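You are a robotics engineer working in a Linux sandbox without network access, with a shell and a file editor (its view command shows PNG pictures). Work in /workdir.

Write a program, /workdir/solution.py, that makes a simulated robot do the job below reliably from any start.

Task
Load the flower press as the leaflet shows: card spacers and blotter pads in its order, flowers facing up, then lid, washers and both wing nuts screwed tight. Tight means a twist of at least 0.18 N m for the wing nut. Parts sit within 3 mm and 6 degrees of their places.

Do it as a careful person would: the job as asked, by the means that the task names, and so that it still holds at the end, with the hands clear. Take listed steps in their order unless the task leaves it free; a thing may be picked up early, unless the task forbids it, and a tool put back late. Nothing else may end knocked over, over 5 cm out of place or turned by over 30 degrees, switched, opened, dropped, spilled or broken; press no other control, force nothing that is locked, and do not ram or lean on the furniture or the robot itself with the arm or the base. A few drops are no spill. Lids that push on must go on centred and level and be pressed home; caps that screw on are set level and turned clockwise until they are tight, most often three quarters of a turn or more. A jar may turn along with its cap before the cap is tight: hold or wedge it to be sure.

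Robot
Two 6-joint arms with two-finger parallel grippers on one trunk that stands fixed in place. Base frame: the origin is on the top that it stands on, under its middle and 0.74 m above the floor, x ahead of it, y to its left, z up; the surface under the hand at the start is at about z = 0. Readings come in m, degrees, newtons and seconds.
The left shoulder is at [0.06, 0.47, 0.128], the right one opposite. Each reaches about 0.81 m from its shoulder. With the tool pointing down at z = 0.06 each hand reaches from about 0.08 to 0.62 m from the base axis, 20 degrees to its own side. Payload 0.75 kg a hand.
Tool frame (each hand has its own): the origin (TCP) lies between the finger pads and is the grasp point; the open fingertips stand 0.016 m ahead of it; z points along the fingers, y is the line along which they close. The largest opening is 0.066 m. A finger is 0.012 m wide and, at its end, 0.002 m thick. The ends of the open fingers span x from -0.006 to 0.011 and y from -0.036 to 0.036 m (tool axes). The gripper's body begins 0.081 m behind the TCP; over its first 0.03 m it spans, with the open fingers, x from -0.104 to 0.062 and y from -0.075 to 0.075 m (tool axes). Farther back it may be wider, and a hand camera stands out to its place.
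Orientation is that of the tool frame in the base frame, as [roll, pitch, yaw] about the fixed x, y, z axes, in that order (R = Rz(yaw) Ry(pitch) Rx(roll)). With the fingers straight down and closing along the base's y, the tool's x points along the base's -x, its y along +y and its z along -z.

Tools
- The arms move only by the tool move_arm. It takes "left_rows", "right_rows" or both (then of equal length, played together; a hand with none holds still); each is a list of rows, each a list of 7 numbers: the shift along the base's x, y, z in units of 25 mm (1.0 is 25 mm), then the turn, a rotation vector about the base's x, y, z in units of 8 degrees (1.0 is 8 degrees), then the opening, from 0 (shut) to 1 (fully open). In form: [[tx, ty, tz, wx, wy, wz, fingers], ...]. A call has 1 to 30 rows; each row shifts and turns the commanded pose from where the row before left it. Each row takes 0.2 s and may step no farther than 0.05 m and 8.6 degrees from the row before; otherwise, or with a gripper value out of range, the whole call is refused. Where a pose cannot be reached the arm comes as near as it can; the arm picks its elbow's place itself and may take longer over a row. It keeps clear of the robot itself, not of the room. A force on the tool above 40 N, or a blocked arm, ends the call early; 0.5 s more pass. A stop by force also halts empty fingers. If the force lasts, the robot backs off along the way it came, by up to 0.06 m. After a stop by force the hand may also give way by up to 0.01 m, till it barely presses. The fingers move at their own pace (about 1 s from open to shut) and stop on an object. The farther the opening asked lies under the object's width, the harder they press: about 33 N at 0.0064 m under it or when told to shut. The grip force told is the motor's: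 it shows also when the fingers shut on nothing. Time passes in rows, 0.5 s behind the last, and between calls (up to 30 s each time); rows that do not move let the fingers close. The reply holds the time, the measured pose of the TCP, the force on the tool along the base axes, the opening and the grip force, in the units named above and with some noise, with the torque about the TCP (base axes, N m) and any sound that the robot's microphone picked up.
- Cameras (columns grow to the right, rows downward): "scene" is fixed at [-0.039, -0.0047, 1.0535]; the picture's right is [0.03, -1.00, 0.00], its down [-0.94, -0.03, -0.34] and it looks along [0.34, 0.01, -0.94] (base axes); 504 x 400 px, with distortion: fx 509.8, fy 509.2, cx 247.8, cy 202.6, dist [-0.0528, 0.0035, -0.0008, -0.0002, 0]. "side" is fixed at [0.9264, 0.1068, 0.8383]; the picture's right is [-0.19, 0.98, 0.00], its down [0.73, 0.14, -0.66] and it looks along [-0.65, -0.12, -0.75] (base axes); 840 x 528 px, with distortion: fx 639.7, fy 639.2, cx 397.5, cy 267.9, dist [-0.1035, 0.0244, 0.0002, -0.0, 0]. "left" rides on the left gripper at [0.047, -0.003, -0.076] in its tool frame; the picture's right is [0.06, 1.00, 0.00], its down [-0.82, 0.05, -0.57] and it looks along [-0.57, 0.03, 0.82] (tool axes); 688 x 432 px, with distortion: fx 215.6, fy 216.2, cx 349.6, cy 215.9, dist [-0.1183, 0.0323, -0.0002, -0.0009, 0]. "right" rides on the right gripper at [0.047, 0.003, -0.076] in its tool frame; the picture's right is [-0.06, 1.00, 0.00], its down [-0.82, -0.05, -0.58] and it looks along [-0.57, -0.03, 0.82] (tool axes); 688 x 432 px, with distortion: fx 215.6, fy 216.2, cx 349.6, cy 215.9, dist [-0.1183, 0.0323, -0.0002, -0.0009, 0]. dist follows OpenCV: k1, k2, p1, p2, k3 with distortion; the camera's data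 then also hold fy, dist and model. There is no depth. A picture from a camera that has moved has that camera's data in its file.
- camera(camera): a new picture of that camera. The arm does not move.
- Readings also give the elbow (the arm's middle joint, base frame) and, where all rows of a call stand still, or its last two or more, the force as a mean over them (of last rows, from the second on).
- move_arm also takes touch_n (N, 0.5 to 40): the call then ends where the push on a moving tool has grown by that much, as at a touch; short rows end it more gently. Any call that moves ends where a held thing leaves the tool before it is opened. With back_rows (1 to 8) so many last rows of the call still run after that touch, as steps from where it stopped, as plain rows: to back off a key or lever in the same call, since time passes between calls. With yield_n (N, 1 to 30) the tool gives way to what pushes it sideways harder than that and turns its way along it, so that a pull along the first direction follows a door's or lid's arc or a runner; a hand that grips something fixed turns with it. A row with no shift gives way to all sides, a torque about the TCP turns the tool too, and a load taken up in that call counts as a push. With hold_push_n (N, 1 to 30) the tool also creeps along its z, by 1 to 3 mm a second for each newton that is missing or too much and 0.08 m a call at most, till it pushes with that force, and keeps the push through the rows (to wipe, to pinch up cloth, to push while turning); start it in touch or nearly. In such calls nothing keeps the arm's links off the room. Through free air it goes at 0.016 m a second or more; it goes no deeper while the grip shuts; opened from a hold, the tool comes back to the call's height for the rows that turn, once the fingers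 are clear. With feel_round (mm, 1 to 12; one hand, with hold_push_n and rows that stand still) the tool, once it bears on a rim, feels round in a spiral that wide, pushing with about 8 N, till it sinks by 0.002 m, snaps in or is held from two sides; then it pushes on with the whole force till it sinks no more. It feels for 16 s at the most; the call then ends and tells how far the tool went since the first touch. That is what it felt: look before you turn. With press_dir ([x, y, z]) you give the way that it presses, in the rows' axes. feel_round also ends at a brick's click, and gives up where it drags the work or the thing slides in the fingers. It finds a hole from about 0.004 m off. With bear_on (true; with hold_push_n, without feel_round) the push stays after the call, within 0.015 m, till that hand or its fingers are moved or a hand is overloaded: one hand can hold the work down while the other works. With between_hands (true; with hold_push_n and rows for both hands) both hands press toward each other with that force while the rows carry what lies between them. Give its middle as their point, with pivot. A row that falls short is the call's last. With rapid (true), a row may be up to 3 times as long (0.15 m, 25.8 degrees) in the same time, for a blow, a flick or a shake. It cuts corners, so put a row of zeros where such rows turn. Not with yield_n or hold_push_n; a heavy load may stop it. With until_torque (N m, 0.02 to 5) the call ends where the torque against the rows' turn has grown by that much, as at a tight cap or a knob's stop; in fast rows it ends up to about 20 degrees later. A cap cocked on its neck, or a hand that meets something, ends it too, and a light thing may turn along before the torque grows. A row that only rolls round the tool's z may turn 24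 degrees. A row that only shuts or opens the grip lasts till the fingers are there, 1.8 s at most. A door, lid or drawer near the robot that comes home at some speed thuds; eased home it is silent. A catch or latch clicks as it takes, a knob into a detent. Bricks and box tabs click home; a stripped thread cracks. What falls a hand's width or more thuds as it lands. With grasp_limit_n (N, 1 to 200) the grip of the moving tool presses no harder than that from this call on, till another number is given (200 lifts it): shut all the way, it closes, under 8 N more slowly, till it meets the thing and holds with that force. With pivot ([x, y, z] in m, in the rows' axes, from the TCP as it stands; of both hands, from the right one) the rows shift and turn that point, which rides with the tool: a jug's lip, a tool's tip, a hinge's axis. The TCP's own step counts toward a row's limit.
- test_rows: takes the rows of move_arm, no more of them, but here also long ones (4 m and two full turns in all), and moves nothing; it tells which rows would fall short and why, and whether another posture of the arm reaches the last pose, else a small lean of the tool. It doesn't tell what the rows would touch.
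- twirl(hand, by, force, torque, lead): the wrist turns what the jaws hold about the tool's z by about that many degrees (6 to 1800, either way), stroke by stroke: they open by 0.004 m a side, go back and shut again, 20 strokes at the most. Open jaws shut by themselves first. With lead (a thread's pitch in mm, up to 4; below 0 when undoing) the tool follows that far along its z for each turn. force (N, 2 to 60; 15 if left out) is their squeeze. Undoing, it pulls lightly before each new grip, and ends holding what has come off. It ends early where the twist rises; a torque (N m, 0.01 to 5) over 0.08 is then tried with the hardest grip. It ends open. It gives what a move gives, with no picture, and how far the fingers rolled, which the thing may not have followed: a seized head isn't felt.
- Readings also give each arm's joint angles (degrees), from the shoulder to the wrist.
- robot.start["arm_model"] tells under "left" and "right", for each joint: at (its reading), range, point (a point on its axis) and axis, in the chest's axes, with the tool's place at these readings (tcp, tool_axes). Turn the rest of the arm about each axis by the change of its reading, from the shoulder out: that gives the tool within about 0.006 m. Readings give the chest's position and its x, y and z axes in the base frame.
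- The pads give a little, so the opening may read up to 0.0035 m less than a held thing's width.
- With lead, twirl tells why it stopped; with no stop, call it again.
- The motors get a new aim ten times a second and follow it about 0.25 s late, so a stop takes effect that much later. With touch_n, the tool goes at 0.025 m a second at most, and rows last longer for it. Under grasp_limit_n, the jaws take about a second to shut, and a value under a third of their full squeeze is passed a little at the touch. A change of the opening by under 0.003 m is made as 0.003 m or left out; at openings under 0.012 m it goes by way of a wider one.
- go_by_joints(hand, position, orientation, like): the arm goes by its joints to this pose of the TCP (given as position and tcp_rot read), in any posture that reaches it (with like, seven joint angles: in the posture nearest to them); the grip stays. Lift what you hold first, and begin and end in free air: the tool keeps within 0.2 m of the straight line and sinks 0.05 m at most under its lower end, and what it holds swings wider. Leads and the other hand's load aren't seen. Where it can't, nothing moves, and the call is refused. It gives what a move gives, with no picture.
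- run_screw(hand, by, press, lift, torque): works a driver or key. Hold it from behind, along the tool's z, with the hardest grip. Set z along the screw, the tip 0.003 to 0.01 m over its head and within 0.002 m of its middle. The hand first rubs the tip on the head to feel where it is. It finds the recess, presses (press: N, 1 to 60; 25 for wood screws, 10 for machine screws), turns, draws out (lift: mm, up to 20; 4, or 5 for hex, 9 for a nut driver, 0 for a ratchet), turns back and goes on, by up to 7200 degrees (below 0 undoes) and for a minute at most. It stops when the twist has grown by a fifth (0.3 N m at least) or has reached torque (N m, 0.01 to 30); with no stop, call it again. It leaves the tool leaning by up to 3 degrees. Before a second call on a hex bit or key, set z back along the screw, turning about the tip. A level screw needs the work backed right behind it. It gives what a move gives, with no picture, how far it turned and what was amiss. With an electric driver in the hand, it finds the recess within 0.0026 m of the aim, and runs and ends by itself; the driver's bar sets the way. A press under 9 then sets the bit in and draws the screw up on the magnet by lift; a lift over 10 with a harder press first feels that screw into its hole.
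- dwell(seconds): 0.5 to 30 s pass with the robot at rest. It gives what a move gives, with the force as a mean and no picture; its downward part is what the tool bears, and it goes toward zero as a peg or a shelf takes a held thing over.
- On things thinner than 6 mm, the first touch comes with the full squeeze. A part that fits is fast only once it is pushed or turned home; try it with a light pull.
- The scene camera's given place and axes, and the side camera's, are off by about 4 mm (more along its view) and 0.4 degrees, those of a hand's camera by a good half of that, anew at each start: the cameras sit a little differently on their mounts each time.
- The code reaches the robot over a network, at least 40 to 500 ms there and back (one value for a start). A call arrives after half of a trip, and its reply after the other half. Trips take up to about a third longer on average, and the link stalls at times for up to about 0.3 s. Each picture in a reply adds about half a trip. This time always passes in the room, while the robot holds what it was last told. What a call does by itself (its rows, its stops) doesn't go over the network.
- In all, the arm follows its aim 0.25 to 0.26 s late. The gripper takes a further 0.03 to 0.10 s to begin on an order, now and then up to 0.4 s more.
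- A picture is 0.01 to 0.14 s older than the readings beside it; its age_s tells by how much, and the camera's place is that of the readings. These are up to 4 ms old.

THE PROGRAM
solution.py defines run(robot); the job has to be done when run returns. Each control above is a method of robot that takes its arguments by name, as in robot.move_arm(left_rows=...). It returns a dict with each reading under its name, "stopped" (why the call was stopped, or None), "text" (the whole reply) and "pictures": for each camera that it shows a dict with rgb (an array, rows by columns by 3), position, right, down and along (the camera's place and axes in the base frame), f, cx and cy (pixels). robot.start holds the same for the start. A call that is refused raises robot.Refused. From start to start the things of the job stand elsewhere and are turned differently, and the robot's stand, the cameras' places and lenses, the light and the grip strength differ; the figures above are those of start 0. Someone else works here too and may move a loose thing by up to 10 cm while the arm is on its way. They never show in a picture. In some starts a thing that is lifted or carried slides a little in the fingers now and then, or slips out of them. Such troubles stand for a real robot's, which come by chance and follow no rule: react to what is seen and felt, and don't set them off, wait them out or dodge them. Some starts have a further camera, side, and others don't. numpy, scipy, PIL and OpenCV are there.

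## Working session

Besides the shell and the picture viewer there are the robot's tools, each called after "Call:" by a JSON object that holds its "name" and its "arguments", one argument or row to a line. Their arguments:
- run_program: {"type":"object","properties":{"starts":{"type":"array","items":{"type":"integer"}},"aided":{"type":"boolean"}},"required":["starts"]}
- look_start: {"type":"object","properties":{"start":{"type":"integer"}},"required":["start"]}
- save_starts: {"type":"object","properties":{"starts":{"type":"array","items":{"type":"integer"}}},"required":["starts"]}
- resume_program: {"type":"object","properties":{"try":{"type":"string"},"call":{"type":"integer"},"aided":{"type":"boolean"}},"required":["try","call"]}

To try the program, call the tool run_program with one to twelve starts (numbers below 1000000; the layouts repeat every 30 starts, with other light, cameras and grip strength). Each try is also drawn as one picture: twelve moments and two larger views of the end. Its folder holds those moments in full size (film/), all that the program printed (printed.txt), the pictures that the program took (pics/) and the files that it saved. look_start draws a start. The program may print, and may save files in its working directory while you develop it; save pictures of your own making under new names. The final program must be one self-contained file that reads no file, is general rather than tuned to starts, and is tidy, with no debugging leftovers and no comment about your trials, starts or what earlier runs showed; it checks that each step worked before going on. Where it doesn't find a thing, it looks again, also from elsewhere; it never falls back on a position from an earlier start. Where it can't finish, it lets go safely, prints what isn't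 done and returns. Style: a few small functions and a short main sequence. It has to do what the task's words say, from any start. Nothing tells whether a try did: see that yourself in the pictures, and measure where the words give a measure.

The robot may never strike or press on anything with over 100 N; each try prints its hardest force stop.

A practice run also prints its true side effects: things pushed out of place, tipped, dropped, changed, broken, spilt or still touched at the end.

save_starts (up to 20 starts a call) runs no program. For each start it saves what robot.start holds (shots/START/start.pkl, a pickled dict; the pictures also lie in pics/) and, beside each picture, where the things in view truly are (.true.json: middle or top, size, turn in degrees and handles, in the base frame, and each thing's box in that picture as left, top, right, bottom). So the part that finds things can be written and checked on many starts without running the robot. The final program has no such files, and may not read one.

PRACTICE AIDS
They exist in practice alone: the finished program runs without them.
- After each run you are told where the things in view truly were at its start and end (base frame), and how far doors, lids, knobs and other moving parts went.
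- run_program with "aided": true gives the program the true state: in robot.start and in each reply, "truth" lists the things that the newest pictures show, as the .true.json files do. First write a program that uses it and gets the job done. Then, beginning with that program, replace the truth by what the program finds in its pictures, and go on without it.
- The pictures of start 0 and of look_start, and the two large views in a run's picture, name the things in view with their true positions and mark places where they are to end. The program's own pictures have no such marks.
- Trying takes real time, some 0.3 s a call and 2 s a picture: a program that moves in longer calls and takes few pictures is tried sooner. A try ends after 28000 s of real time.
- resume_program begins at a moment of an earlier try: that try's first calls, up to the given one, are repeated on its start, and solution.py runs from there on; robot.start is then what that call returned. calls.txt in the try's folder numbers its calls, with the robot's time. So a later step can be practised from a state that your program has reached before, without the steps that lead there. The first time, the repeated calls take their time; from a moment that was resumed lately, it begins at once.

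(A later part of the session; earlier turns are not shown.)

```bash
cd /workdir; for s in 500 501 502 503 504 505 506 507 508 509; do echo "== $s"; grep -E "DROP|LIES|nudge|pressed|drawn|SETBACK" runs/037_start$s/log.txt | cut -c1-170 | head -34; done
```

```text
== 500
[281 470] DROP green -0.0541 [([-59.0, 1.0, 14.0], -90.0, 0)]
[281 470] SETBACK stack_plate ('green',) forced drop
[288 480] LIES [([-59.0, 1.0, 14.0], -90.0, 0)]
[288 480] nudge left [271.06  53.34  31.73] lean 0 yaw 90 tilt 0.01496 -0.01
[290 488] pressed [-0.8   0.1  -0.42] [-2.8  5.5 15.8]
[291 493] drawn [-10.53   0.33  -0.26] [ 3.6 -1.4  5.5]
[292 494] SETBACK stack_plate ('green',) there is no room to grasp the green blotter pad
[299 504] LIES [([-82.0, -1.0, 14.0], -90.0, 0)]
[342 574] DROP card -0.05432 [([-61.0, -8.0, 14.0], -89.0, 0)]
[342 574] SETBACK stack_plate ('card',) forced drop
[349 583] LIES [([-61.0, -8.0, 14.0], -89.0, 0)]
== 501
[209 319] DROP card -0.05796 [([-56.0, 36.0, 14.0], -89.0, 0)]
[209 319] SETBACK stack_plate ('card',) forced drop
[216 327] LIES [([-56.0, 36.0, 14.0], -89.0, 0)]
[216 327] nudge left [268.11  28.93  31.9 ] lean 0 yaw 90 tilt 0.07233 -0.01
[218 335] pressed [-1.49  0.17  0.59] [-0.4  3.9 15.4]
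[219 339] drawn [-10.38  -0.34   0.72] [ 3.  -2.2  4.8]
[220 341] SETBACK stack_plate ('card',) there is no room to grasp the card spacer
[227 350] LIES [([-78.0, 34.0, 14.0], -89.0, 0)]
[291 442] DROP yellow -0.05653 [([-56.0, -29.0, 17.0], -89.0, 7)]
[291 442] SETBACK stack_plate ('yellow',) forced drop
[298 450] LIES [([-56.0, -29.0, 17.0], -89.0, 7)]
[298 450] nudge right [267.86 -42.21  32.34] lean 0 yaw -90 tilt 0.1636 -0.01
[300 458] pressed [-1.48 -1.23 -2.62] [-2.7 -6.2 18.5]
[301 462] drawn [-11.02  -1.43  -0.49] [3.8 1.  5.6]
[302 464] SETBACK stack_plate ('yellow',) there is no room to grasp the yellow blotter pad
[309 473] LIES [([-74.0, -28.0, 14.0], -89.0, 0)]
[353 540] DROP card -0.05966 [([-58.0, 35.0, 14.0], -91.0, 0)]
[353 540] SETBACK stack_plate ('card',) forced drop
[360 548] LIES [([-58.0, 35.0, 14.0], -91.0, 0)]
[360 548] nudge left [266.22  27.79  31.95] lean 0 yaw 90 tilt 0.02988 -0.014
[362 556] pressed [-1.72  1.76  0.7 ] [-1.4  4.9 18.4]
[363 560] drawn [-11.33   2.     0.78] [ 4.2 -1.8  5.2]
[364 561] SETBACK stack_plate ('card',) there is no room to grasp the card spacer
[371 570] LIES [([-77.0, 32.0, 14.0], -91.0, 0)]
== 502
[146 246] DROP blue -0.05589 [([-59.0, 17.0, 14.0], -91.0, 0)]
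[146 246] SETBACK stack_plate ('blue',) forced drop
[153 254] LIES [([-58.0, 17.0, 14.0], -91.0, 0)]
[153 254] nudge right [267.17 -48.08  31.92] lean 0 yaw -90 tilt 0.012 -0.01
[156 268] pressed [-1.66  0.23  0.36] [-2.6 -5.6 16.6]
[157 272] drawn [-12.55  -0.34   0.02] [4.2 2.5 5.6]
[158 273] SETBACK stack_plate ('blue',) there is no room to grasp the blue blotter pad
[165 282] LIES [([-69.0, 19.0, 14.0], -91.0, 0)]
[209 344] DROP card -0.04616 [([-55.0, -32.0, 17.0], -89.0, 8)]
[209 344] SETBACK stack_plate ('card',) forced drop
[216 352] LIES [([-55.0, -32.0, 17.0], -89.0, 8)]
[216 352] nudge right [271.21 -96.82  34.85] lean 0 yaw -90 tilt 3.05 -0.01
[218 360] pressed [-0.11 -0.85  0.22] [-3.4 -7.7 20.2]
[219 364] drawn [-11.15  -1.48  -0.06] [4.5 1.3 6.5]
[220 366] SETBACK stack_plate ('card',) there is no room to grasp the card spacer
[227 375] LIES [([-71.0, -30.0, 14.0], -90.0, 0)]
[227 375] nudge right [254.44 -95.03  31.89] lean 0 yaw -90 tilt 0.1032 -0.01
[229 382] pressed [-0.87 -1.32 -0.19] [-2.8 -5.  17.5]
[230 385] drawn [-12.39  -0.88  -0.26] [3.4 1.2 7. ]
[231 387] SETBACK stack_plate ('card',) there is no room to grasp the card spacer
[238 396] LIES [([-82.0, -29.0, 14.0], -90.0, 0)]
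[287 464] DROP yellow -0.05861 [([-60.0, -22.0, 14.0], -89.0, 0)]
[287 464] SETBACK stack_plate ('yellow',) forced drop
[294 472] LIES [([-60.0, -22.0, 14.0], -89.0, 0)]
[294 472] nudge right [265.87 -87.18  31.96] lean 0 yaw -90 tilt 0.02617 -0.018
[296 482] pressed [-1.79 -3.44  0.22] [ -4.8 -10.6  28.9]
[297 486] drawn [-17.79  -2.88  -0.47] [ 5.9 -0.5 11.8]
[298 487] SETBACK stack_plate ('yellow',) there is no room to grasp the yellow blotter pad
[305 496] LIES [([-70.0, -20.0, 14.0], -89.0, 0)]
[305 496] nudge right [255.81 -85.38  31.68] lean 0 yaw -90 tilt 0.09047 -0.018
[307 504] pressed [ 0.31 -2.67 -0.12] [-5.5 -8.5 25.3]
[308 508] drawn [-26.48  -2.19  -0.32] [ 8.4  2.  19.4]
[309 509] SETBACK stack_plate ('yellow',) there is no room to grasp the yellow blotter pad
[316 518] LIES [([-73.0, -20.0, 14.0], -89.0, 0)]
== 503
[151 231] DROP blue -0.03817 [([-46.0, 3.0, 21.0], -91.0, 17)]
[151 231] SETBACK stack_plate ('blue',) forced drop
[158 238] LIES [([-46.0, 3.0, 21.0], -91.0, 17)]
[158 238] nudge right [277.54 -47.79  38.  ] lean 0 yaw -90 tilt 16.82 -0.01
[161 252] pressed [-0.2   1.21  0.13] [-2.9 -6.8 17.2]
[162 256] drawn [-5.89  0.05  3.78] [2.3 1.  3.9]
[163 258] SETBACK stack_plate ('blue',) there is no room to grasp the blue blotter pad
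[170 266] LIES [([-53.0, 4.0, 17.0], -90.0, 8)]
[170 266] nudge right [271.5  -46.95  33.71] lean 0 yaw -90 tilt 1.672 -0.014
[172 273] pressed [ 0.14 -0.82 -0.7 ] [-3.  -8.7 22.7]
[173 277] drawn [-12.31  -2.73   0.09] [4.5 2.2 8.6]
[174 278] SETBACK stack_plate ('blue',) there is no room to grasp the blue blotter pad
[181 287] LIES [([-70.0, 6.0, 14.0], -90.0, 0)]
[225 353] DROP card -0.05481 [([-58.0, -25.0, 14.0], -90.0, 0)]
[225 353] SETBACK stack_plate ('card',) forced drop
[232 361] LIES [([-58.0, -24.0, 14.0], -90.0, 0)]
[232 361] nudge right [266.18 -74.79  31.97] lean 0 yaw -90 tilt 0.0328 -0.01
[234 368] pressed [-0.1  -1.16  0.23] [-2.7 -2.8 14.1]
[235 371] drawn [-8.97 -1.2   0.25] [2.2 0.8 7. ]
[236 373] SETBACK stack_plate ('card',) there is no room to grasp the card spacer
[243 381] LIES [([-76.0, -22.0, 14.0], -91.0, 0)]
[287 437] DROP yellow -0.03902 [([-41.0, -9.0, 30.0], -90.0, 45)]
[287 437] SETBACK stack_plate ('yellow',) forced drop
[294 444] LIES [([-41.0, -9.0, 30.0], -90.0, 45)]
[315 487] nudge right [282.73 -60.2   45.41] lean 0 yaw -90 tilt 44.99 -0.014
[317 498] pressed [ 6.43 -4.61  6.03] [-2.5 -0.5  9.3]
[318 502] drawn [-9.3  -1.03  3.82] [3.4 1.7 6.1]
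[319 504] SETBACK stack_plate ('yellow',) there is no room to grasp the yellow blotter pad
[326 512] LIES [([-42.0, -9.0, 29.0], -90.0, 39)]
[326 512] nudge right [282.4  -60.14  43.66] lean 0 yaw -90 tilt 38.2 -0.018
[328 519] pressed [ 6.52 -5.83  4.44] [-3.8 -3.1 16.8]
[329 524] drawn [-12.09  -2.27   3.74] [4.8 0.3 9.4]
[330 525] SETBACK stack_plate ('yellow',) there is no room to grasp the yellow blotter pad
[337 533] LIES [([-41.0, -9.0, 29.0], -90.0, 39)]
== 504
[180 338] DROP card -0.05198 [([-60.0, -1.0, 17.0], -91.0, 7)]
[180 338] SETBACK stack_plate ('card',) forced drop
[187 348] LIES [([-60.0, -1.0, 17.0], -91.0, 7)]
[187 348] nudge right [275.42 -61.17  33.88] lean 0 yaw -90 tilt 1.493 -0.01
[190 363] pressed [-3.15  0.99 -0.75] [-1.3 -5.3 18.6]
[191 367] drawn [-9.33 -0.81  0.54] [4.3 2.5 6. ]
[192 369] SETBACK stack_plate ('card',) there is no room to grasp the card spacer
[199 379] LIES [([-79.0, 2.0, 14.0], -91.0, 0)]
[223 420] SETBACK stack_plate ('card',) stopped in row 6 (right hand): the held thing left the tool
[230 430] LIES []
[246 461] DROP yellow -0.05945 [([-64.0, -40.0, 21.0], -89.0, 5)]
[246 461] SETBACK stack_plate ('yellow',) forced drop
[253 471] LIES [([-64.0, -40.0, 21.0], -89.0, 5)]
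[253 471] nudge right [ 270.95 -101.22   39.7 ] lean 0 yaw -90 tilt 0.2995 -0.01
[255 480] pressed [-3.73 -3.41  0.26] [-0.3 -2.1 15.3]
[256 484] drawn [-4.67 -2.2   3.54] [3.  2.  3.6]
[257 486] SETBACK stack_plate ('yellow',) there is no room to grasp the yellow blotter pad
[264 496] LIES [([-70.0, -38.0, 21.0], -91.0, 5)]
[264 496] nudge right [265.73 -97.1   39.9 ] lean 0 yaw -90 tilt 2.389 -0.014
[266 505] pressed [-3.76 -1.63  0.7 ] [-2.8 -6.8 22.6]
[267 509] drawn [-13.13  -4.8   -0.65] [ 3.1 -3.5 20.7]
[268 511] SETBACK stack_plate ('yellow',) there is no room to grasp the yellow blotter pad
[275 521] LIES [([-70.0, -36.0, 21.0], -92.0, 5)]
[275 521] nudge right [264.66 -95.29  40.05] lean 0 yaw -90 tilt 2.394 -0.018
[277 530] pressed [-2.87 -2.23  0.39] [-3.  -6.8 25.1]
[278 534] drawn [-18.23  -4.76  -2.54] [ 4.4 -2.4 25.3]
[279 536] SETBACK stack_plate ('yellow',) there is no room to grasp the yellow blotter pad
[286 546] LIES [([-71.0, -34.0, 21.0], -92.0, 16)]
[286 546] nudge right [263.85 -92.19  38.23] lean 0 yaw -90 tilt 14.52 -0.022
[288 554] pressed [-4.95 -3.21 -1.26] [-4.3 -8.6 33.4]
[289 559] drawn [-32.22  -2.58  -7.11] [ 8.3 -4.7 35.2]
[290 561] SETBACK stack_plate ('yellow',) there is no room to grasp the yellow blotter pad
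[297 571] LIES [([-72.0, -31.0, 21.0], -92.0, 17)]
== 505
[141 210] DROP blue -0.05234 [([-57.0, 29.0, 24.0], -89.0, 26)]
[141 210] SETBACK stack_plate ('blue',) forced drop
[148 217] LIES [([-56.0, 29.0, 24.0], -89.0, 26)]
[148 217] nudge left [224.78  77.03  43.13] lean 0 yaw 90 tilt 25.72 -0.01
[150 224] pressed [-2.06  2.87 -0.53] [ 0.4  3.3 16.6]
[151 228] drawn [-22.09   4.87 -11.49] [ 7.2  2.5 21.6]
[152 230] SETBACK stack_plate ('blue',) there is no room to grasp the blue blotter pad
[159 238] LIES [([-81.0, 25.0, 24.0], -98.0, 24)]
[168 250] SETBACK stack_plate ('blue',) the fingers have missed the blue blotter pad
[176 260] LIES [([-72.0, 20.0, 23.0], -94.0, 23)]
[185 282] SETBACK stack_plate ('blue',) the fingers have missed the blue blotter pad
[193 291] LIES [([-64.0, 18.0, 21.0], -91.0, 18)]
[193 291] nudge left [217.24  66.41  39.71] lean 0 yaw 90 tilt 17.66 -0.018
[195 302] pressed [-1.76  2.93  0.03] [-3.3  7.2 27.3]
[196 306] drawn [-37.65   2.55  -7.59] [10.4  6.3 32.7]
[197 308] SETBACK stack_plate ('blue',) there is no room to grasp the blue blotter pad
[204 316] LIES [([-74.0, 17.0, 21.0], -93.0, 18)]
[213 338] SETBACK stack_plate ('blue',) the fingers have missed the blue blotter pad
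[221 347] LIES [([-68.0, 16.0, 21.0], -93.0, 17)]
[231 372] SETBACK stack_plate ('blue',) the fingers have missed the blue blotter pad
[239 383] LIES [([-62.0, 17.0, 20.0], -92.0, 15)]
[239 383] nudge left [218.8   66.7   38.87] lean 0 yaw 90 tilt 13.42 -0.022
[242 397] pressed [-1.91  0.55  0.5 ] [-3.  14.2 35.6]
[243 401] drawn [-39.25   0.3   -6.28] [11.1  9.2 35.9]
[244 403] SETBACK stack_plate ('blue',) there is no room to grasp the blue blotter pad
[251 411] LIES [([-64.0, 16.0, 17.0], -92.0, 7)]
[251 411] nudge left [216.15  65.42  33.35] lean 0 yaw 90 tilt 1.228 -0.022
[253 419] pressed [ 0.46  1.17 -1.58] [-6.1 15.2 36.3]
[254 422] drawn [-34.73   0.8   -3.13] [ 8.8  7.1 33.3]
[255 424] SETBACK stack_plate ('blue',) there is no room to grasp the blue blotter pad
[262 432] LIES [([-70.0, 16.0, 17.0], -94.0, 7)]
[269 449] SETBACK stack_plate ('blue',) the blue blotter pad is not where it should be
[277 458] LIES [([-70.0, 16.0, 17.0], -94.0, 7)]
[286 472] SETBACK stack_plate ('blue',) the fingers have missed the blue blotter pad
== 506
[57 122] SETBACK stack_plate ('card',) stopped in row 15 (right hand): the held thing left the tool
[64 130] LIES []
[76 156] SETBACK stack_plate ('card',) the fingers have missed the card spacer
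[84 167] LIES []
[93 186] SETBACK stack_plate ('card',) the fingers have missed the card spacer
[101 197] LIES []
[110 217] SETBACK stack_plate ('card',) the fingers have missed the card spacer
[118 227] LIES []
[147 273] SETBACK stack_plate ('card',) the card spacer is not where it should be
[155 284] LIES []
[173 312] SETBACK stack_plate ('card',) stopped in row 2 (right hand): the held thing left the tool
[180 321] LIES [([-34.0, 4.0, 24.0], -90.0, 156)]
[180 321] nudge right [289.88 -55.72  38.89] lean 0 yaw -90 tilt 24.35 -0.01
[182 330] pressed [-0.31 -1.13 -1.71] [-3.2 -5.7 17.7]
[183 335] drawn [-9.15 -0.11  3.1 ] [2.4 1.9 4.2]
[184 337] SETBACK stack_plate ('card',) there is no room to grasp the card spacer
[191 346] LIES [([-36.0, 3.0, 23.0], -90.0, 158)]
[191 346] nudge right [289.13 -56.    38.66] lean 0 yaw -90 tilt 20.47 -0.014
[193 355] pressed [-1.12 -1.12 -2.35] [-3.3 -6.6 22.7]
[194 360] drawn [-11.66  -1.23   2.95] [3.5 1.2 6.4]
[195 362] SETBACK stack_plate ('card',) there is no room to grasp the card spacer
[202 372] LIES [([-41.0, 3.0, 22.0], -90.0, 161)]
[202 372] nudge right [283.54 -55.82  37.94] lean 0 yaw -90 tilt 18.34 -0.018
[204 380] pressed [-0.57 -1.36 -1.72] [ -5.8 -10.1  28.7]
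[205 385] drawn [-16.07  -1.94   2.76] [6.5 1.4 9.9]
[206 387] SETBACK stack_plate ('card',) there is no room to grasp the card spacer
[213 397] LIES [([-45.0, 4.0, 21.0], -90.0, 163)]
[241 441] SETBACK stack_plate ('card',) the card spacer is not where it should be
[249 452] LIES [([-48.0, 5.0, 18.0], -90.0, 171)]
[318 610] SETBACK stack_plate ('card',) the card spacer is not where it should be
[327 621] LIES [([-48.0, 5.0, 18.0], -90.0, 171)]
== 507
[180 303] DROP card -0.05542 [([-68.0, 9.0, 14.0], -90.0, 0), ([-12.0, 1.0, 36.0], -90.0, 0)]
[180 303] SETBACK stack_plate ('card',) forced drop
[187 312] LIES [([-10.0, -1.0, 32.0], -90.0, 0), ([-10.0, -1.0, 28.0], -90.0, 0), ([-10.0, -1.0, 40.0], -90.0, 0), ([-68.0, 9.0, 14.0], -90.0, 0), ([-12.0, 1.0, 36.0], -9
[187 312] nudge right [228.57   2.72  31.99] lean 0 yaw -90 tilt 0.03738 -0.01
[190 329] pressed [-2.07  0.21  0.13] [-1.2 -4.4 16.6]
[191 333] drawn [-10.48  -0.36  -0.13] [1.9 0.  4.6]
[192 335] SETBACK stack_plate ('card',) there is no room to grasp the card spacer
[199 345] LIES [([-91.0, 11.0, 14.0], -90.0, 0), ([-12.0, 1.0, 36.0], -90.0, 0)]
[250 430] DROP yellow -0.0455 [([-10.0, -1.0, 32.0], -90.0, 0), ([-10.0, -1.0, 28.0], -90.0, 0), ([-10.0, -1.0, 40.0], -90.0, 0), ([-56.0, -47.0, 27.0], -90.0, 33), ([-11
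[250 430] SETBACK stack_plate ('yellow',) forced drop
[257 439] LIES [([-10.0, -1.0, 32.0], -90.0, 0), ([-10.0, -1.0, 28.0], -90.0, 0), ([-10.0, -1.0, 40.0], -90.0, 0), ([-56.0, -47.0, 27.0], -90.0, 33), ([-11.0, 1.0, 36.0],
[257 439] nudge right [240.35 -53.73  41.97] lean 0 yaw -90 tilt 33.11 -0.01
[259 446] pressed [ 1.01 -2.51 -0.03] [-2.4 -2.3 13.6]
[260 451] drawn [-6.81 -1.08  4.05] [2.7 1.  3.3]
[261 453] SETBACK stack_plate ('yellow',) there is no room to grasp the yellow blotter pad
[268 462] LIES [([-10.0, -1.0, 32.0], -90.0, 0), ([-10.0, -1.0, 28.0], -90.0, 0), ([-10.0, -1.0, 40.0], -90.0, 0), ([-56.0, -47.0, 27.0], -90.0, 33), ([-11.0, 1.0, 36.0],
[268 462] nudge right [240.53 -53.57  42.  ] lean 0 yaw -90 tilt 32 -0.014
[270 470] pressed [ 2.35 -4.33  0.99] [-2.8 -4.1 16. ]
[271 475] drawn [-10.9   -2.22   3.85] [2.9 1.4 6.7]
[272 476] SETBACK stack_plate ('yellow',) there is no room to grasp the yellow blotter pad
[279 486] LIES [([-56.0, -47.0, 27.0], -90.0, 33), ([-11.0, 1.0, 36.0], -90.0, 0)]
[279 486] nudge right [240.73 -53.41  41.86] lean 0 yaw -90 tilt 32.56 -0.018
[281 493] pressed [ 2.19 -4.1   2.32] [-2.6 -6.  22.9]
[282 498] drawn [-15.35  -1.76   3.75] [ 5.7 -0.1 12.3]
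[283 500] SETBACK stack_plate ('yellow',) there is no room to grasp the yellow blotter pad
[290 510] LIES [([-63.0, -47.0, 17.0], -92.0, 8)]
[290 510] nudge right [234.16 -53.43  34.14] lean 0 yaw -90 tilt 2.179 -0.022
[292 518] pressed [-0.48 -1.52 -0.55] [ -6.2 -12.9  34.2]
[293 522] drawn [-44.61  -0.29  -2.64] [12.8 -4.  27.9]
[294 524] SETBACK stack_plate ('yellow',) there is no room to grasp the yellow blotter pad
[301 533] LIES [([-70.0, -45.0, 14.0], -92.0, 0)]
[301 533] nudge right [226.13 -51.97  31.83] lean 0 yaw -90 tilt 0.02494 -0.022
[303 541] pressed [-1.46 -3.41 -0.21] [ -4.8 -11.1  32.7]
[304 545] drawn [-37.18  -2.62  -0.24] [10.  -1.8 23.6]
== 508
[293 432] DROP green -0.04737 [([-50.0, 40.0, 17.0], -91.0, 8)]
[293 432] SETBACK stack_plate ('green',) forced drop
[300 440] LIES [([-49.0, 40.0, 17.0], -91.0, 8)]
[300 440] nudge right [271.86 -22.31  34.29] lean 0 yaw -90 tilt 2.839 -0.01
[303 454] pressed [-0.94 -0.94 -0.56] [-1.1 -4.1 16.5]
[304 459] drawn [-10.03   1.44   3.63] [2.6 1.6 3.8]
[305 460] SETBACK stack_plate ('green',) there is no room to grasp the green blotter pad
[312 469] LIES [([-52.0, 40.0, 17.0], -91.0, 8)]
[312 469] nudge right [269.32 -22.23  32.19] lean 0 yaw -90 tilt 0.1974 -0.014
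[314 476] pressed [-0.08 -1.46 -2.18] [-4.1 -7.9 20. ]
[315 480] drawn [-1.87 -3.59  3.82] [1.7 1.1 6.4]
[316 482] SETBACK stack_plate ('green',) there is no room to grasp the green blotter pad
[323 491] LIES [([-54.0, 40.0, 14.0], -90.0, 0)]
[323 491] nudge right [266.09 -21.45  31.77] lean 0 yaw -90 tilt 0.03467 -0.018
[325 498] pressed [-0.47 -0.37 -0.21] [ -4.9 -10.2  25.1]
[326 502] drawn [-18.58  -0.09  -0.4 ] [ 4.1 -0.5  9.7]
[327 504] SETBACK stack_plate ('green',) there is no room to grasp the green blotter pad
[334 512] LIES [([-74.0, 42.0, 14.0], -90.0, 0)]
[334 512] nudge right [247.2  -20.03  31.8 ] lean 0 yaw -90 tilt 0.08549 -0.01
[336 519] pressed [-0.75 -0.93 -0.46] [-1.9 -6.1 14. ]
[337 522] drawn [-12.05  -0.71  -0.49] [2.5 2.5 5.9]
[338 523] SETBACK stack_plate ('green',) there is no room to grasp the green blotter pad
[345 532] LIES [([-82.0, 42.0, 14.0], -90.0, 0)]
== 509
[227 354] DROP yellow -0.0562 [([-49.0, -37.0, 24.0], -90.0, 14)]
[227 354] SETBACK stack_plate ('yellow',) forced drop
[234 362] LIES [([-49.0, -37.0, 24.0], -90.0, 14)]
[234 362] nudge right [273.49 -98.53  42.44] lean 0 yaw -90 tilt 11.84 -0.01
[236 370] pressed [-1.32 -2.07  0.34] [ 0.1 -1.9 15.4]
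[237 374] drawn [-19.64  -2.34  -9.08] [ 7.6 -0.4 13.4]
[238 376] SETBACK stack_plate ('yellow',) there is no room to grasp the yellow blotter pad
[245 384] LIES [([-77.0, -31.0, 14.0], -83.0, 0)]
[290 457] DROP card -0.05585 [([-60.0, -45.0, 20.0], -91.0, 4)]
[290 457] SETBACK stack_plate ('card',) forced drop
[297 465] LIES [([-60.0, -45.0, 20.0], -91.0, 4)]
[297 465] nudge right [ 261.15 -109.08   39.6 ] lean 0 yaw -90 tilt 0.2062 -0.01
[299 472] pressed [-0.82 -2.36  1.52] [-2.1 -3.4 15.1]
[300 476] drawn [-4.64 -4.56  0.65] [2.5 0.8 6.7]
[301 478] SETBACK stack_plate ('card',) there is no room to grasp the card spacer
[308 487] LIES [([-83.0, -41.0, 14.0], -100.0, 0)]
[353 553] DROP green -0.0546 [([-57.0, 31.0, 14.0], -91.0, 0)]
[353 553] SETBACK stack_plate ('green',) forced drop
[360 562] LIES [([-57.0, 31.0, 14.0], -91.0, 0)]
```

```bash
cd /workdir; sed -n 1,400p runs/037_start506/log.txt | grep -vE "^\[[0-9]+ [0-9]+\] (held|cal|settle)" | cut -c1-200 | head -70; cat an/pics.py | head -30
```

```text
[0 0] STEP find_press ()
[46 100] STEP stack_plate ('card',)
[46 100] studs-base [-0.03 -1.02] 15 cal 1.236
[46 100] grasp card right yaw -90.63 lean 20 [ 493.05 -348.56   24.  ] 0.066
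[55 116] gripped card 0.0468 25.9 [-0.33 -0.82  0.42 -2.18  4.57 -1.65]
[57 122] STOP move_arm stopped in row 15 (right hand): the held thing left the tool; the commanded pose is now the measured one
[57 122] SETBACK stack_plate ('card',) stopped in row 15 (right hand): the held thing left the tool
[64 130] LIES []
[67 136] grasp card right yaw -96.33 lean 20 [ 363.35 -131.47   24.05] 0.066
[76 156] gripped card 0.0218 26.3 [  0.53  -1.59  -5.3   -5.97   8.29 -16.95]
[76 156] SETBACK stack_plate ('card',) the fingers have missed the card spacer
[84 167] LIES []
[84 167] grasp card right yaw -88.7 lean 26 [ 366.72 -129.88   24.73] 0.066
[93 186] gripped card 0.0238 25.7 [  1.32  -2.46  -9.05 -11.23   7.04 -15.49]
[93 186] SETBACK stack_plate ('card',) the fingers have missed the card spacer
[101 197] LIES []
[101 197] grasp card right yaw -85.1 lean 20 [ 368.07 -126.75   24.95] 0.066
[110 217] gripped card 0.0224 25.9 [  5.72  -2.    -6.69  -4.12  -5.54 -20.11]
[110 217] SETBACK stack_plate ('card',) the fingers have missed the card spacer
[118 227] LIES []
[118 227] grasp card right yaw -90.64 lean 20 [ 339.14 -346.64   23.93] 0.066
[127 244] gripped card 0.0468 25.5 [-0.11 -0.23  0.04 -1.31  1.36  0.21]
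[139 262] aligned [ 0.42  0.3   0.2   3.91  0.51 -1.06]
[142 265] entered [  0.12  -1.78  -1.42 -11.23   1.84  -0.03]
[147 273] SETBACK stack_plate ('card',) the card spacer is not where it should be
[155 284] LIES []
[155 284] grasp card right yaw -91.44 lean 20 [329.07 -55.88  37.9 ] 0.066
[164 300] gripped card 0.0432 25.7 [-0.99 -0.52 -3.05 -5.46 11.46  3.15]
[173 312] STOP move_arm stopped in row 2 (right hand): the held thing left the tool; the commanded pose is now the measured one
[173 312] SETBACK stack_plate ('card',) stopped in row 2 (right hand): the held thing left the tool
[180 321] LIES [([-34.0, 4.0, 24.0], -90.0, 156)]
[180 321] nudge right [289.88 -55.72  38.89] lean 0 yaw -90 tilt 24.35 -0.01
[182 330] pressed [-0.31 -1.13 -1.71] [-3.2 -5.7 17.7]
[183 335] drawn [-9.15 -0.11  3.1 ] [2.4 1.9 4.2]
[184 337] SETBACK stack_plate ('card',) there is no room to grasp the card spacer
[191 346] LIES [([-36.0, 3.0, 23.0], -90.0, 158)]
[191 346] nudge right [289.13 -56.    38.66] lean 0 yaw -90 tilt 20.47 -0.014
[193 355] pressed [-1.12 -1.12 -2.35] [-3.3 -6.6 22.7]
[194 360] drawn [-11.66  -1.23   2.95] [3.5 1.2 6.4]
[195 362] SETBACK stack_plate ('card',) there is no room to grasp the card spacer
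[202 372] LIES [([-41.0, 3.0, 22.0], -90.0, 161)]
[202 372] nudge right [283.54 -55.82  37.94] lean 0 yaw -90 tilt 18.34 -0.018
[204 380] pressed [-0.57 -1.36 -1.72] [ -5.8 -10.1  28.7]
[205 385] drawn [-16.07  -1.94   2.76] [6.5 1.4 9.9]
[206 387] SETBACK stack_plate ('card',) there is no room to grasp the card spacer
[213 397] LIES [([-45.0, 4.0, 21.0], -90.0, 163)]
[214 397] grasp card right yaw -90.66 lean 20 [ 261.81 -345.7    23.93] 0.066
[223 414] gripped card 0.0468 26 [-0.13  0.37 -0.19  1.81  0.37  5.06]
[233 430] aligned [-0.52 -0.18  0.73 -1.09  2.87  1.57]
[236 433] entered [  0.34   0.05  -1.45  -3.24 -12.48   1.3 ]
[241 441] SETBACK stack_plate ('card',) the card spacer is not where it should be
[249 452] LIES [([-48.0, 5.0, 18.0], -90.0, 171)]
[292 568] grasp card left yaw 89.45 lean 20 [345.31 234.32  23.93] 0.066
[301 584] gripped card 0.0468 25.8 [-0.33 -0.6  -0.28  4.15  1.04  0.  ]
[310 598] aligned [-0.45 -0.09 -0.17 -0.09 -1.76 -3.15]
[313 601] entered [-0.45  0.2  -0.38 -0.34  0.58 -4.18]
[318 610] SETBACK stack_plate ('card',) the card spacer is not where it should be
[327 621] LIES [([-48.0, 5.0, 18.0], -90.0, 171)]
[327 621] Traceback (most recent call last):
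  File "solution.py", line 2183, in run
    main(robot)
    ~~~~^^^^^^^
  File "solution.py", line 2228, in main
    job(robot)
    ~~~^^^^^^^
  File "solution.py", line 2073, in run
    load_press(world)
    ~~~~~~~~~~^^^^^^^
  File "solution.py", line 2063, in load_press
    persist(world, stack_plate, kind)
exec(open('/workdir/an/load.py').read())
# pics.py crop(x0,y0,x1,y1)|full scale cols run:n,n,.. ...
box=[0,0,688,432] if sys.argv[1]=='full' else list(map(int,sys.argv[1].split(','))); s=float(sys.argv[2]); ims=[]
for spec in sys.argv[4:]:
    run,ns=spec.split(':'); m=viewmap('runs/'+run)
    if '-' in ns: a,b=map(int,ns.split('-')); ns=[n for n in m if a<=n<=b]
    else: ns=map(int,ns.split(','))
    for n in ns:
        im=np.array(Image.open(m[n][0]).convert('RGB'))[box[1]:box[3],box[0]:box[2]]
        im=cv2.resize(im,None,fx=s,fy=s,interpolation=cv2.INTER_CUBIC); cv2.putText(im,f'{run[9:]}:{n}',(2,12),0,.45,(255,0,255),1); ims.append(im)
sheet(ims,int(sys.argv[3]),'/workdir/m.png')
```

View /workdir/runs/037_start506/film.png

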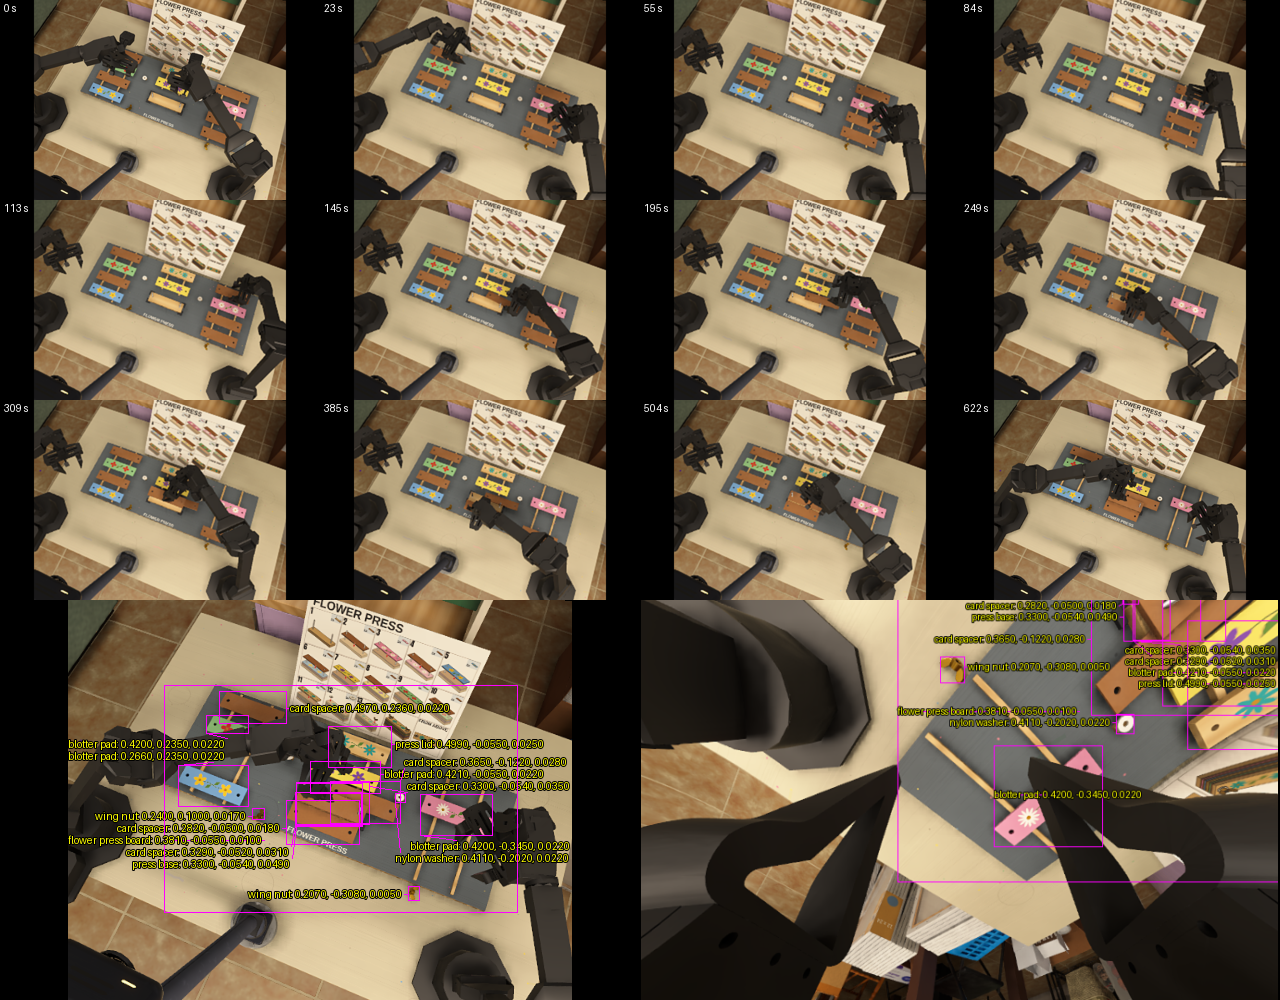

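```bash
cd /workdir; python3 an/pics.py full 0.66 3 037_start506:58-110; sed -n 1,400p runs/037_start506/calls.txt | sed -n 56,80p | cut -c1-220; cat an/load.py; ls runs/037_start506 | head -40
```

```text
56 118.0 s move_arm
57 121.8 s move_arm
58 123.1 s dwell
59 124.3 s move_arm
60 126.1 s move_arm
61 127.1 s go_by_joints
62 129.1 s move_arm
63 130.4 s dwell
64 130.7 s camera
65 135.0 s move_arm
66 136.3 s dwell
67 136.6 s camera
68 141.6 s move_arm
69 142.8 s dwell
70 143.2 s camera
71 145.4 s move_arm
72 146.7 s dwell
73 147.0 s camera
74 149.1 s move_arm
75 155.2 s move_arm
76 156.4 s dwell
77 157.7 s dwell
78 159.1 s move_arm
79 160.3 s move_arm
80 163.2 s move_arm
import pickle,sys,glob,json,zlib
from PIL import Image
exec(open('/workdir/solution.py').read())
def picture(f):
    d=json.load(open(f[:-4]+'.json')); d['rgb']=np.array(Image.open(f).convert('RGB')); return d
def load_state(f):
    w=inflate(pickle.loads(zlib.decompress(open(f,'rb').read()))); w.adjust(1); return w
def load_views(run,w):
    calls,views,start=pickle.load(open(run+'/calls.pkl','rb'))
    files=[f for f in sorted(glob.glob(run+'/pics/*.png')) if not f.split('/')[-1].startswith('000') and ('left' in f or 'right' in f)]
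    files=files[-len(views):]
    for f,(n,name,q,P,b) in zip(files,views):
        a=[a for a in w.arms if a.name==name][0]; a.q=q
        v=View(picture(f),a); v.file=f; v.n=n
        yield v
def cut(v,c,half,scale,draw=()):
    M=np.array([[scale,0,(half-c[0])*scale],[0,scale,(half-c[1])*scale]],float)
    im=cv2.warpAffine(v.image.astype(np.uint8),M,(2*half*scale,)*2,flags=cv2.INTER_CUBIC)
    for pts,col in draw:
        for p in np.reshape(pts,(-1,2)): cv2.circle(im,tuple(np.round(M@np.r_[p,1]).astype(int).tolist()),1,col,-1)
    cv2.putText(im,v.file.split('/')[-1][:5] if hasattr(v,'file') else '',(2,10),0,.35,(255,255,0))
    return im
def sheet(ims,cols,out):
    ims=ims+[np.zeros_like(ims[0])]*(-len(ims)%cols)
    Image.fromarray(np.vstack([np.hstack(ims[i:i+cols]) for i in range(0,len(ims),cols)])).save(out)
def viewmap(run):
    calls,views,start=pickle.load(open(run+'/calls.pkl','rb'))
    files=[f for f in sorted(glob.glob(run+'/pics/*.png'),key=lambda f:int(f.split('/')[-1].split('_')[0])) if not f.split('/')[-1].startswith('000') and ('left' in f or 'right' in f)]
    return {v[0]:(f,*v[1:]) for f,v in zip(files[-len(views):],views)}
calls.pkl
calls.txt
film
film.png
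log.txt
pics
printed.txt
solution.py
state_find_press_0.pkl
state_stack_platecard_46.pkl
```

View /workdir/m.png

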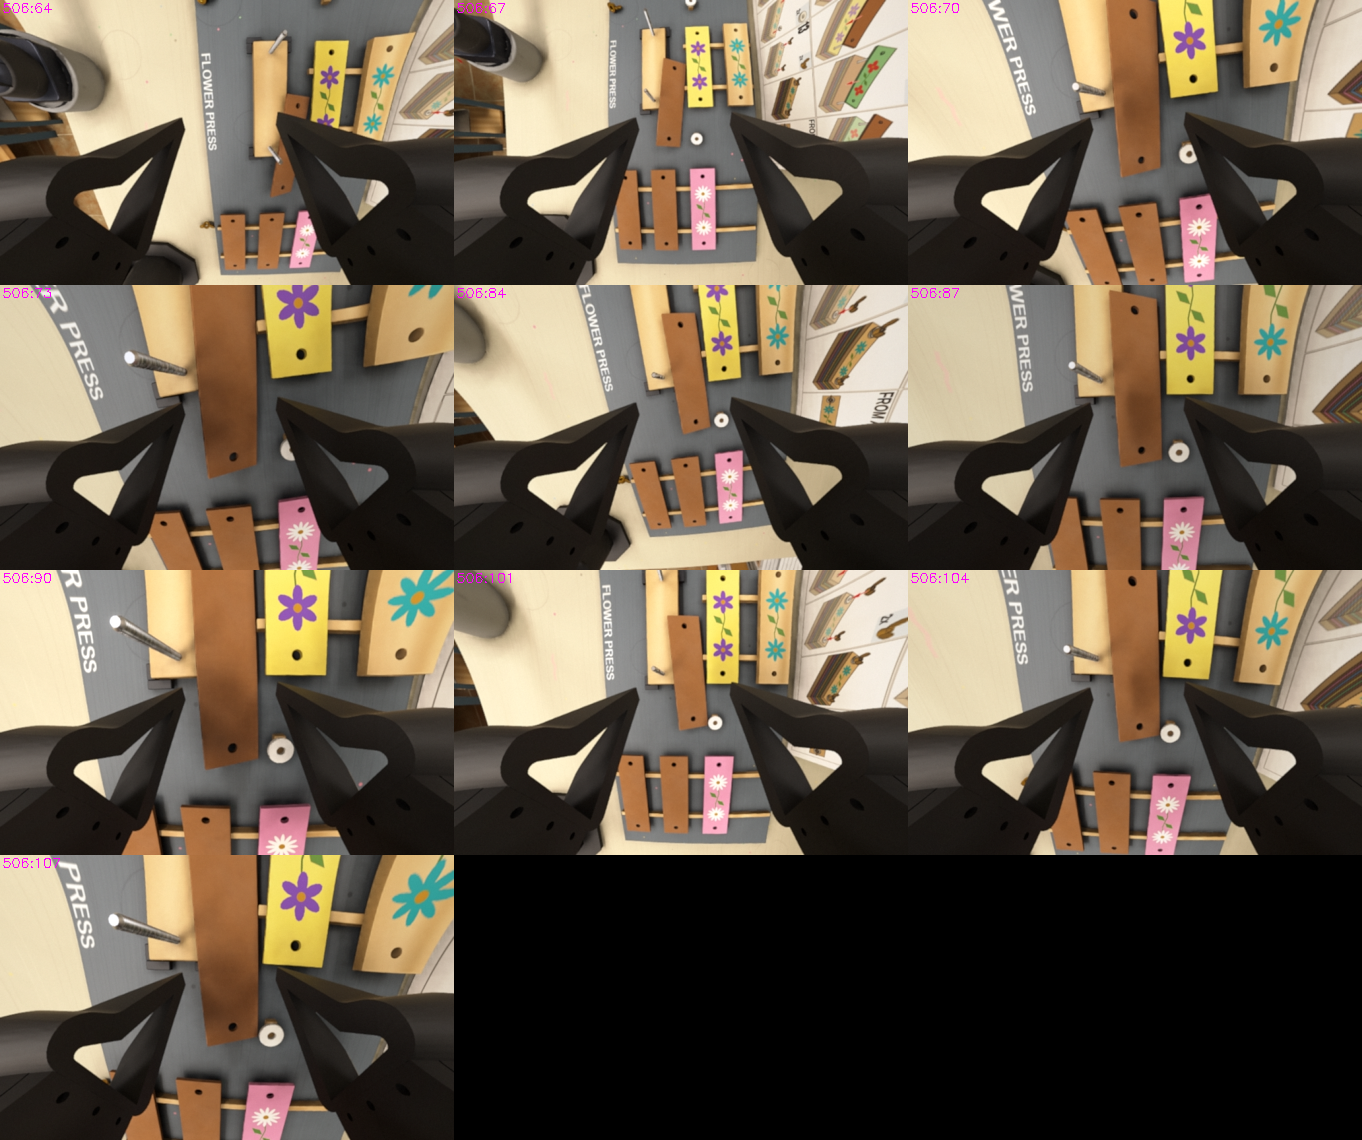

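```bash
cd /workdir; cat build.py; ls dev | head -50; cat dev/common.py 2>/dev/null | head -150; sed -n 80,170p src/a_base.py
```

```text
import sys, glob, base64, re
s = "".join(open(f).read() for f in sorted(glob.glob("/workdir/src/*.py")))
if len(sys.argv) > 1:
    s += open("/workdir/dev/common.py").read() + "\n" + open(sys.argv[1]).read()
if len(sys.argv) > 2:
    s += "\nSTATE = %r\nSTATE_N = %s\n" % (base64.b64encode(open(sys.argv[2], "rb").read()).decode(), re.findall(r"(\d+)\.pkl", sys.argv[2])[0])
compile(s, "solution.py", "exec")
open("/workdir/solution.py", "w").write(s)
common.py
drops.py
drops2.py
full.py
full2.py
t1.py
t2.py
t3.py
t4.py
t5.py
t6.py
t7.py
t8.py
t9.py
t_pinch.py
t_zone.py
tnuts.py
tre.py
tre1.py

# ---- development only
import pickle, time, base64, zlib, traceback
np.set_printoptions(precision=2, suppress=True, linewidth=200)
NOW = {"log": [], "t": 0.0, "truth": {}, "n": 0}
def log(*a):
    NOW.setdefault("log", []).append(" ".join(map(str, ["[%d %.0f]" % (NOW["n"], NOW["t"]), *[("%.4g" % x if isinstance(x, float) else x) for x in a]])))
class Spy:
    def __init__(self, robot):
        self.robot, self.start, self.Refused, self.calls = robot, robot.start, robot.Refused, []
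        NOW["truth"] = robot.start.get("truth")
    def __getattr__(self, name):
        def call(**k):
            r = getattr(self.robot, name)(**k)
            NOW["n"] += 1
            NOW["t"] = r.get("time", NOW["t"])
            if r.get("truth"): NOW["truth"] = r["truth"]
            if r["stopped"]: log("STOP", name, r["stopped"])
            for key in r:
                if "sound" in key or "heard" in key: log("SOUND", r[key])
            NOW["reply"] = r
            self.calls.append((name, k, {a: b for a, b in r.items() if a != "pictures"}))
            return r
        return call
def truth(name):
    return [t for t in NOW["truth"] or [] if t["name"] == name]
def compare(world):
    out = []
    for p in world.present:
        c = carry(p.pose, [0, 0, -p.thickness / 2])
        ts = [t for t in NOW["all"] if t["name"] != "flower press board"]
        t = min(ts, key=lambda t: np.linalg.norm(np.array(t["centre"][:2]) - c[:2]))
        out.append("%s%s" % (p.kind[:2], np.round((c - t["centre"]) * 1e3, 1)[:2]))
    log(len(out), " ".join(out))
def checkpoint(world, name):
    robots = world.robot
    world.robot = None
    for a in world.arms: a.robot = None
    classes = lambda o: o
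    try:
        open("state_%s_%d.pkl" % (name, NOW["n"]), "wb").write(zlib.compress(pickle.dumps(flatten(world))))
    finally:
        world.robot = robots
        for a in world.arms: a.robot = robots
def flatten(o, memo=None):
    memo = {} if memo is None else memo
    if type(o).__module__ not in ("builtins", "numpy") and hasattr(o, "__dict__") and not isinstance(o, np.ndarray):
        if id(o) not in memo:
            memo[id(o)] = d = {"__c": type(o).__name__}
            d.update({k: flatten(v, memo) for k, v in o.__dict__.items() if k not in ("found", "residuals", "covariance")})
        return memo[id(o)]
    if isinstance(o, (list, tuple)): return type(o)(flatten(x, memo) for x in o)
    return o
def inflate(o, memo=None):
    memo = {} if memo is None else memo
    if isinstance(o, dict) and "__c" in o:
        if id(o) not in memo:
            c = globals()[o["__c"]]
            memo[id(o)] = x = c.__new__(c)
            x.__dict__.update({k: inflate(v, memo) for k, v in o.items() if k != "__c"})
        return memo[id(o)]
    if isinstance(o, (list, tuple)): return type(o)(inflate(x, memo) for x in o)
    return o
def restore(robot):
    world = inflate(pickle.loads(zlib.decompress(base64.b64decode(STATE))))
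    world.robot = robot
    for a in world.arms: a.robot = robot
    world.adjust(1)
    for a in world.arms: a.__dict__.setdefault("grey", None)
    world.__dict__.setdefault("mishaps", []); world.aim = None
    world.__dict__.setdefault("tightened", []); world.__dict__.setdefault("nuts", []); world.__dict__.setdefault("fastened", [])
    NOW["n"] = STATE_N
    return world
_note = Arm.note
def note(self, reply):
    _note(self, reply)
    self.squeeze, self.force = reply[self.name + "_gripper_force"], np.array(reply[self.name + "_force"])
Arm.note = note
_look = World.look
def look(self, arm, search=False, **k):
    t = time.process_time()
    view = _look(self, arm, search, **k)
    NOW.setdefault("views", []).append((NOW["n"], arm.name, view.q, view.pose, view.board))
    if VERBOSE: log("look", arm.name, " ".join("%s:%.2f/%.0f" % (p.kind[:2], s.matched, s.misfit) for p, s in view.seen.items()), "%.1fs" % (time.process_time() - t))
    return view
World.look = look
VERBOSE = False
_persist = persist
def persist(world, step, *a):
    if step.__name__ != "stack_plate" or a[0] in ("yellow", "lid") or len(world.stack) == 1: checkpoint(world, step.__name__ + "_".join(map(str, a)))
    log("STEP", step.__name__, a)
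    NOW["world"] = world
    if world.stack and NOW["truth"]:
        b = truth("press base")
        if b: log("studs-base", (world.studs.pose[:2, 3] - b[0]["centre"][:2]) * 1e3, len(world.present), "cal", max(np.abs(x.calibration / Arm.SIGMA).max() for x in world.arms))
    return _persist(world, step, *a)
job = run
def run(robot):
    robot = Spy(robot)
    NOW["all"] = NOW["truth"]
    try:
        main(robot)
    except Exception:
        log(traceback.format_exc()); print(traceback.format_exc().splitlines()[-1])
    open("log.txt", "w").write("\n".join(NOW["log"]) + "\n")
    pickle.dump((robot.calls, NOW.get("views"), {k: v for k, v in robot.start.items() if k != "pictures"}), open("calls.pkl", "wb"))
def nutz():
    return [(x["centre"], x["yaw"], x["tilt"]) for x in truth("wing nut")]
class Failed(Exception):
    """A step that could not be done."""


# ---------------------------------------------------------------- poses

def pose(position=(0, 0, 0), rotation=np.eye(3)):
    T = np.eye(4)
    T[:3, :3], T[:3, 3] = rotation, position
    return T


def inverse(T):
    return pose(-T[:3, :3].T @ T[:3, 3], T[:3, :3].T)


def carry(T, points):
    return np.asarray(points) @ T[:3, :3].T + T[:3, 3]


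def twist(x):
    """The pose for a shift and a rotation vector."""
    return pose(x[:3], cv2.Rodrigues(np.array(x[3:], float))[0])


def untwist(T):
    return np.r_[T[:3, 3], Rotation.from_matrix(T[:3, :3]).as_rotvec()]


def gap(goal, T):
    """Shift and rotation vector that lead from T to goal, in the base's axes."""
    return np.r_[goal[:3, 3] - T[:3, 3], Rotation.from_matrix(goal[:3, :3] @ T[:3, :3].T).as_rotvec()]


def adjoint(T):
    """Turns a small twist in the frame T into one in the frame that T is given in."""
    R, p = T[:3, :3], T[:3, 3]
    return np.block([[R, np.cross(p, R.T).T], [np.zeros((3, 3)), R]])


def turn(axis, degrees):
    return twist(np.r_[0, 0, 0, np.radians(degrees) * np.asarray(axis, float)])


def shifted(T, shift):
    return pose(shift) @ T


def at_height(T, height):
    return shifted(T, (height - T[2, 3]) * Z)


def downward(position, yaw=0.0, tilt=0.0):
    """A tool pose pointing down; a positive tilt brings the camera over the fingertips."""
    return pose(position) @ turn(Z, yaw) @ turn(Y, 180 + tilt)


def facing(T, yaw):
    """The tool's pose, swung about the vertical till it has this yaw."""
    return pose(T[:3, 3]) @ turn(Z, yaw + 90 - heading(T[:3, 1])) @ pose(rotation=T[:3, :3])


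def heading(vector):
    return np.degrees(np.arctan2(vector[1], vector[0]))


def slant(T):
    """The angle between a frame's z axis and the vertical."""
    return np.degrees(np.arccos(np.clip(T[2, 2], -1, 1)))


def wrap(degrees, period=360):
    return (degrees + period / 2) % period - period / 2


def unit(v):
    return v / (np.linalg.norm(v, axis=-1, keepdims=True) + 1e-12)


def pad(depth):
    """The frame between the pads, that far behind the fingertips."""
    return pose([PAD_MIDDLE, 0, FINGERTIP - depth])


def thickness(kind):
    return THICKNESS.get(kind, THICKNESS["pad"])


def stored_height(kind):
    """The height of a part's top face where the kit holds it ready."""
    return BASE_TOP if kind == "base" else RACK_TOP + thickness(kind)
```

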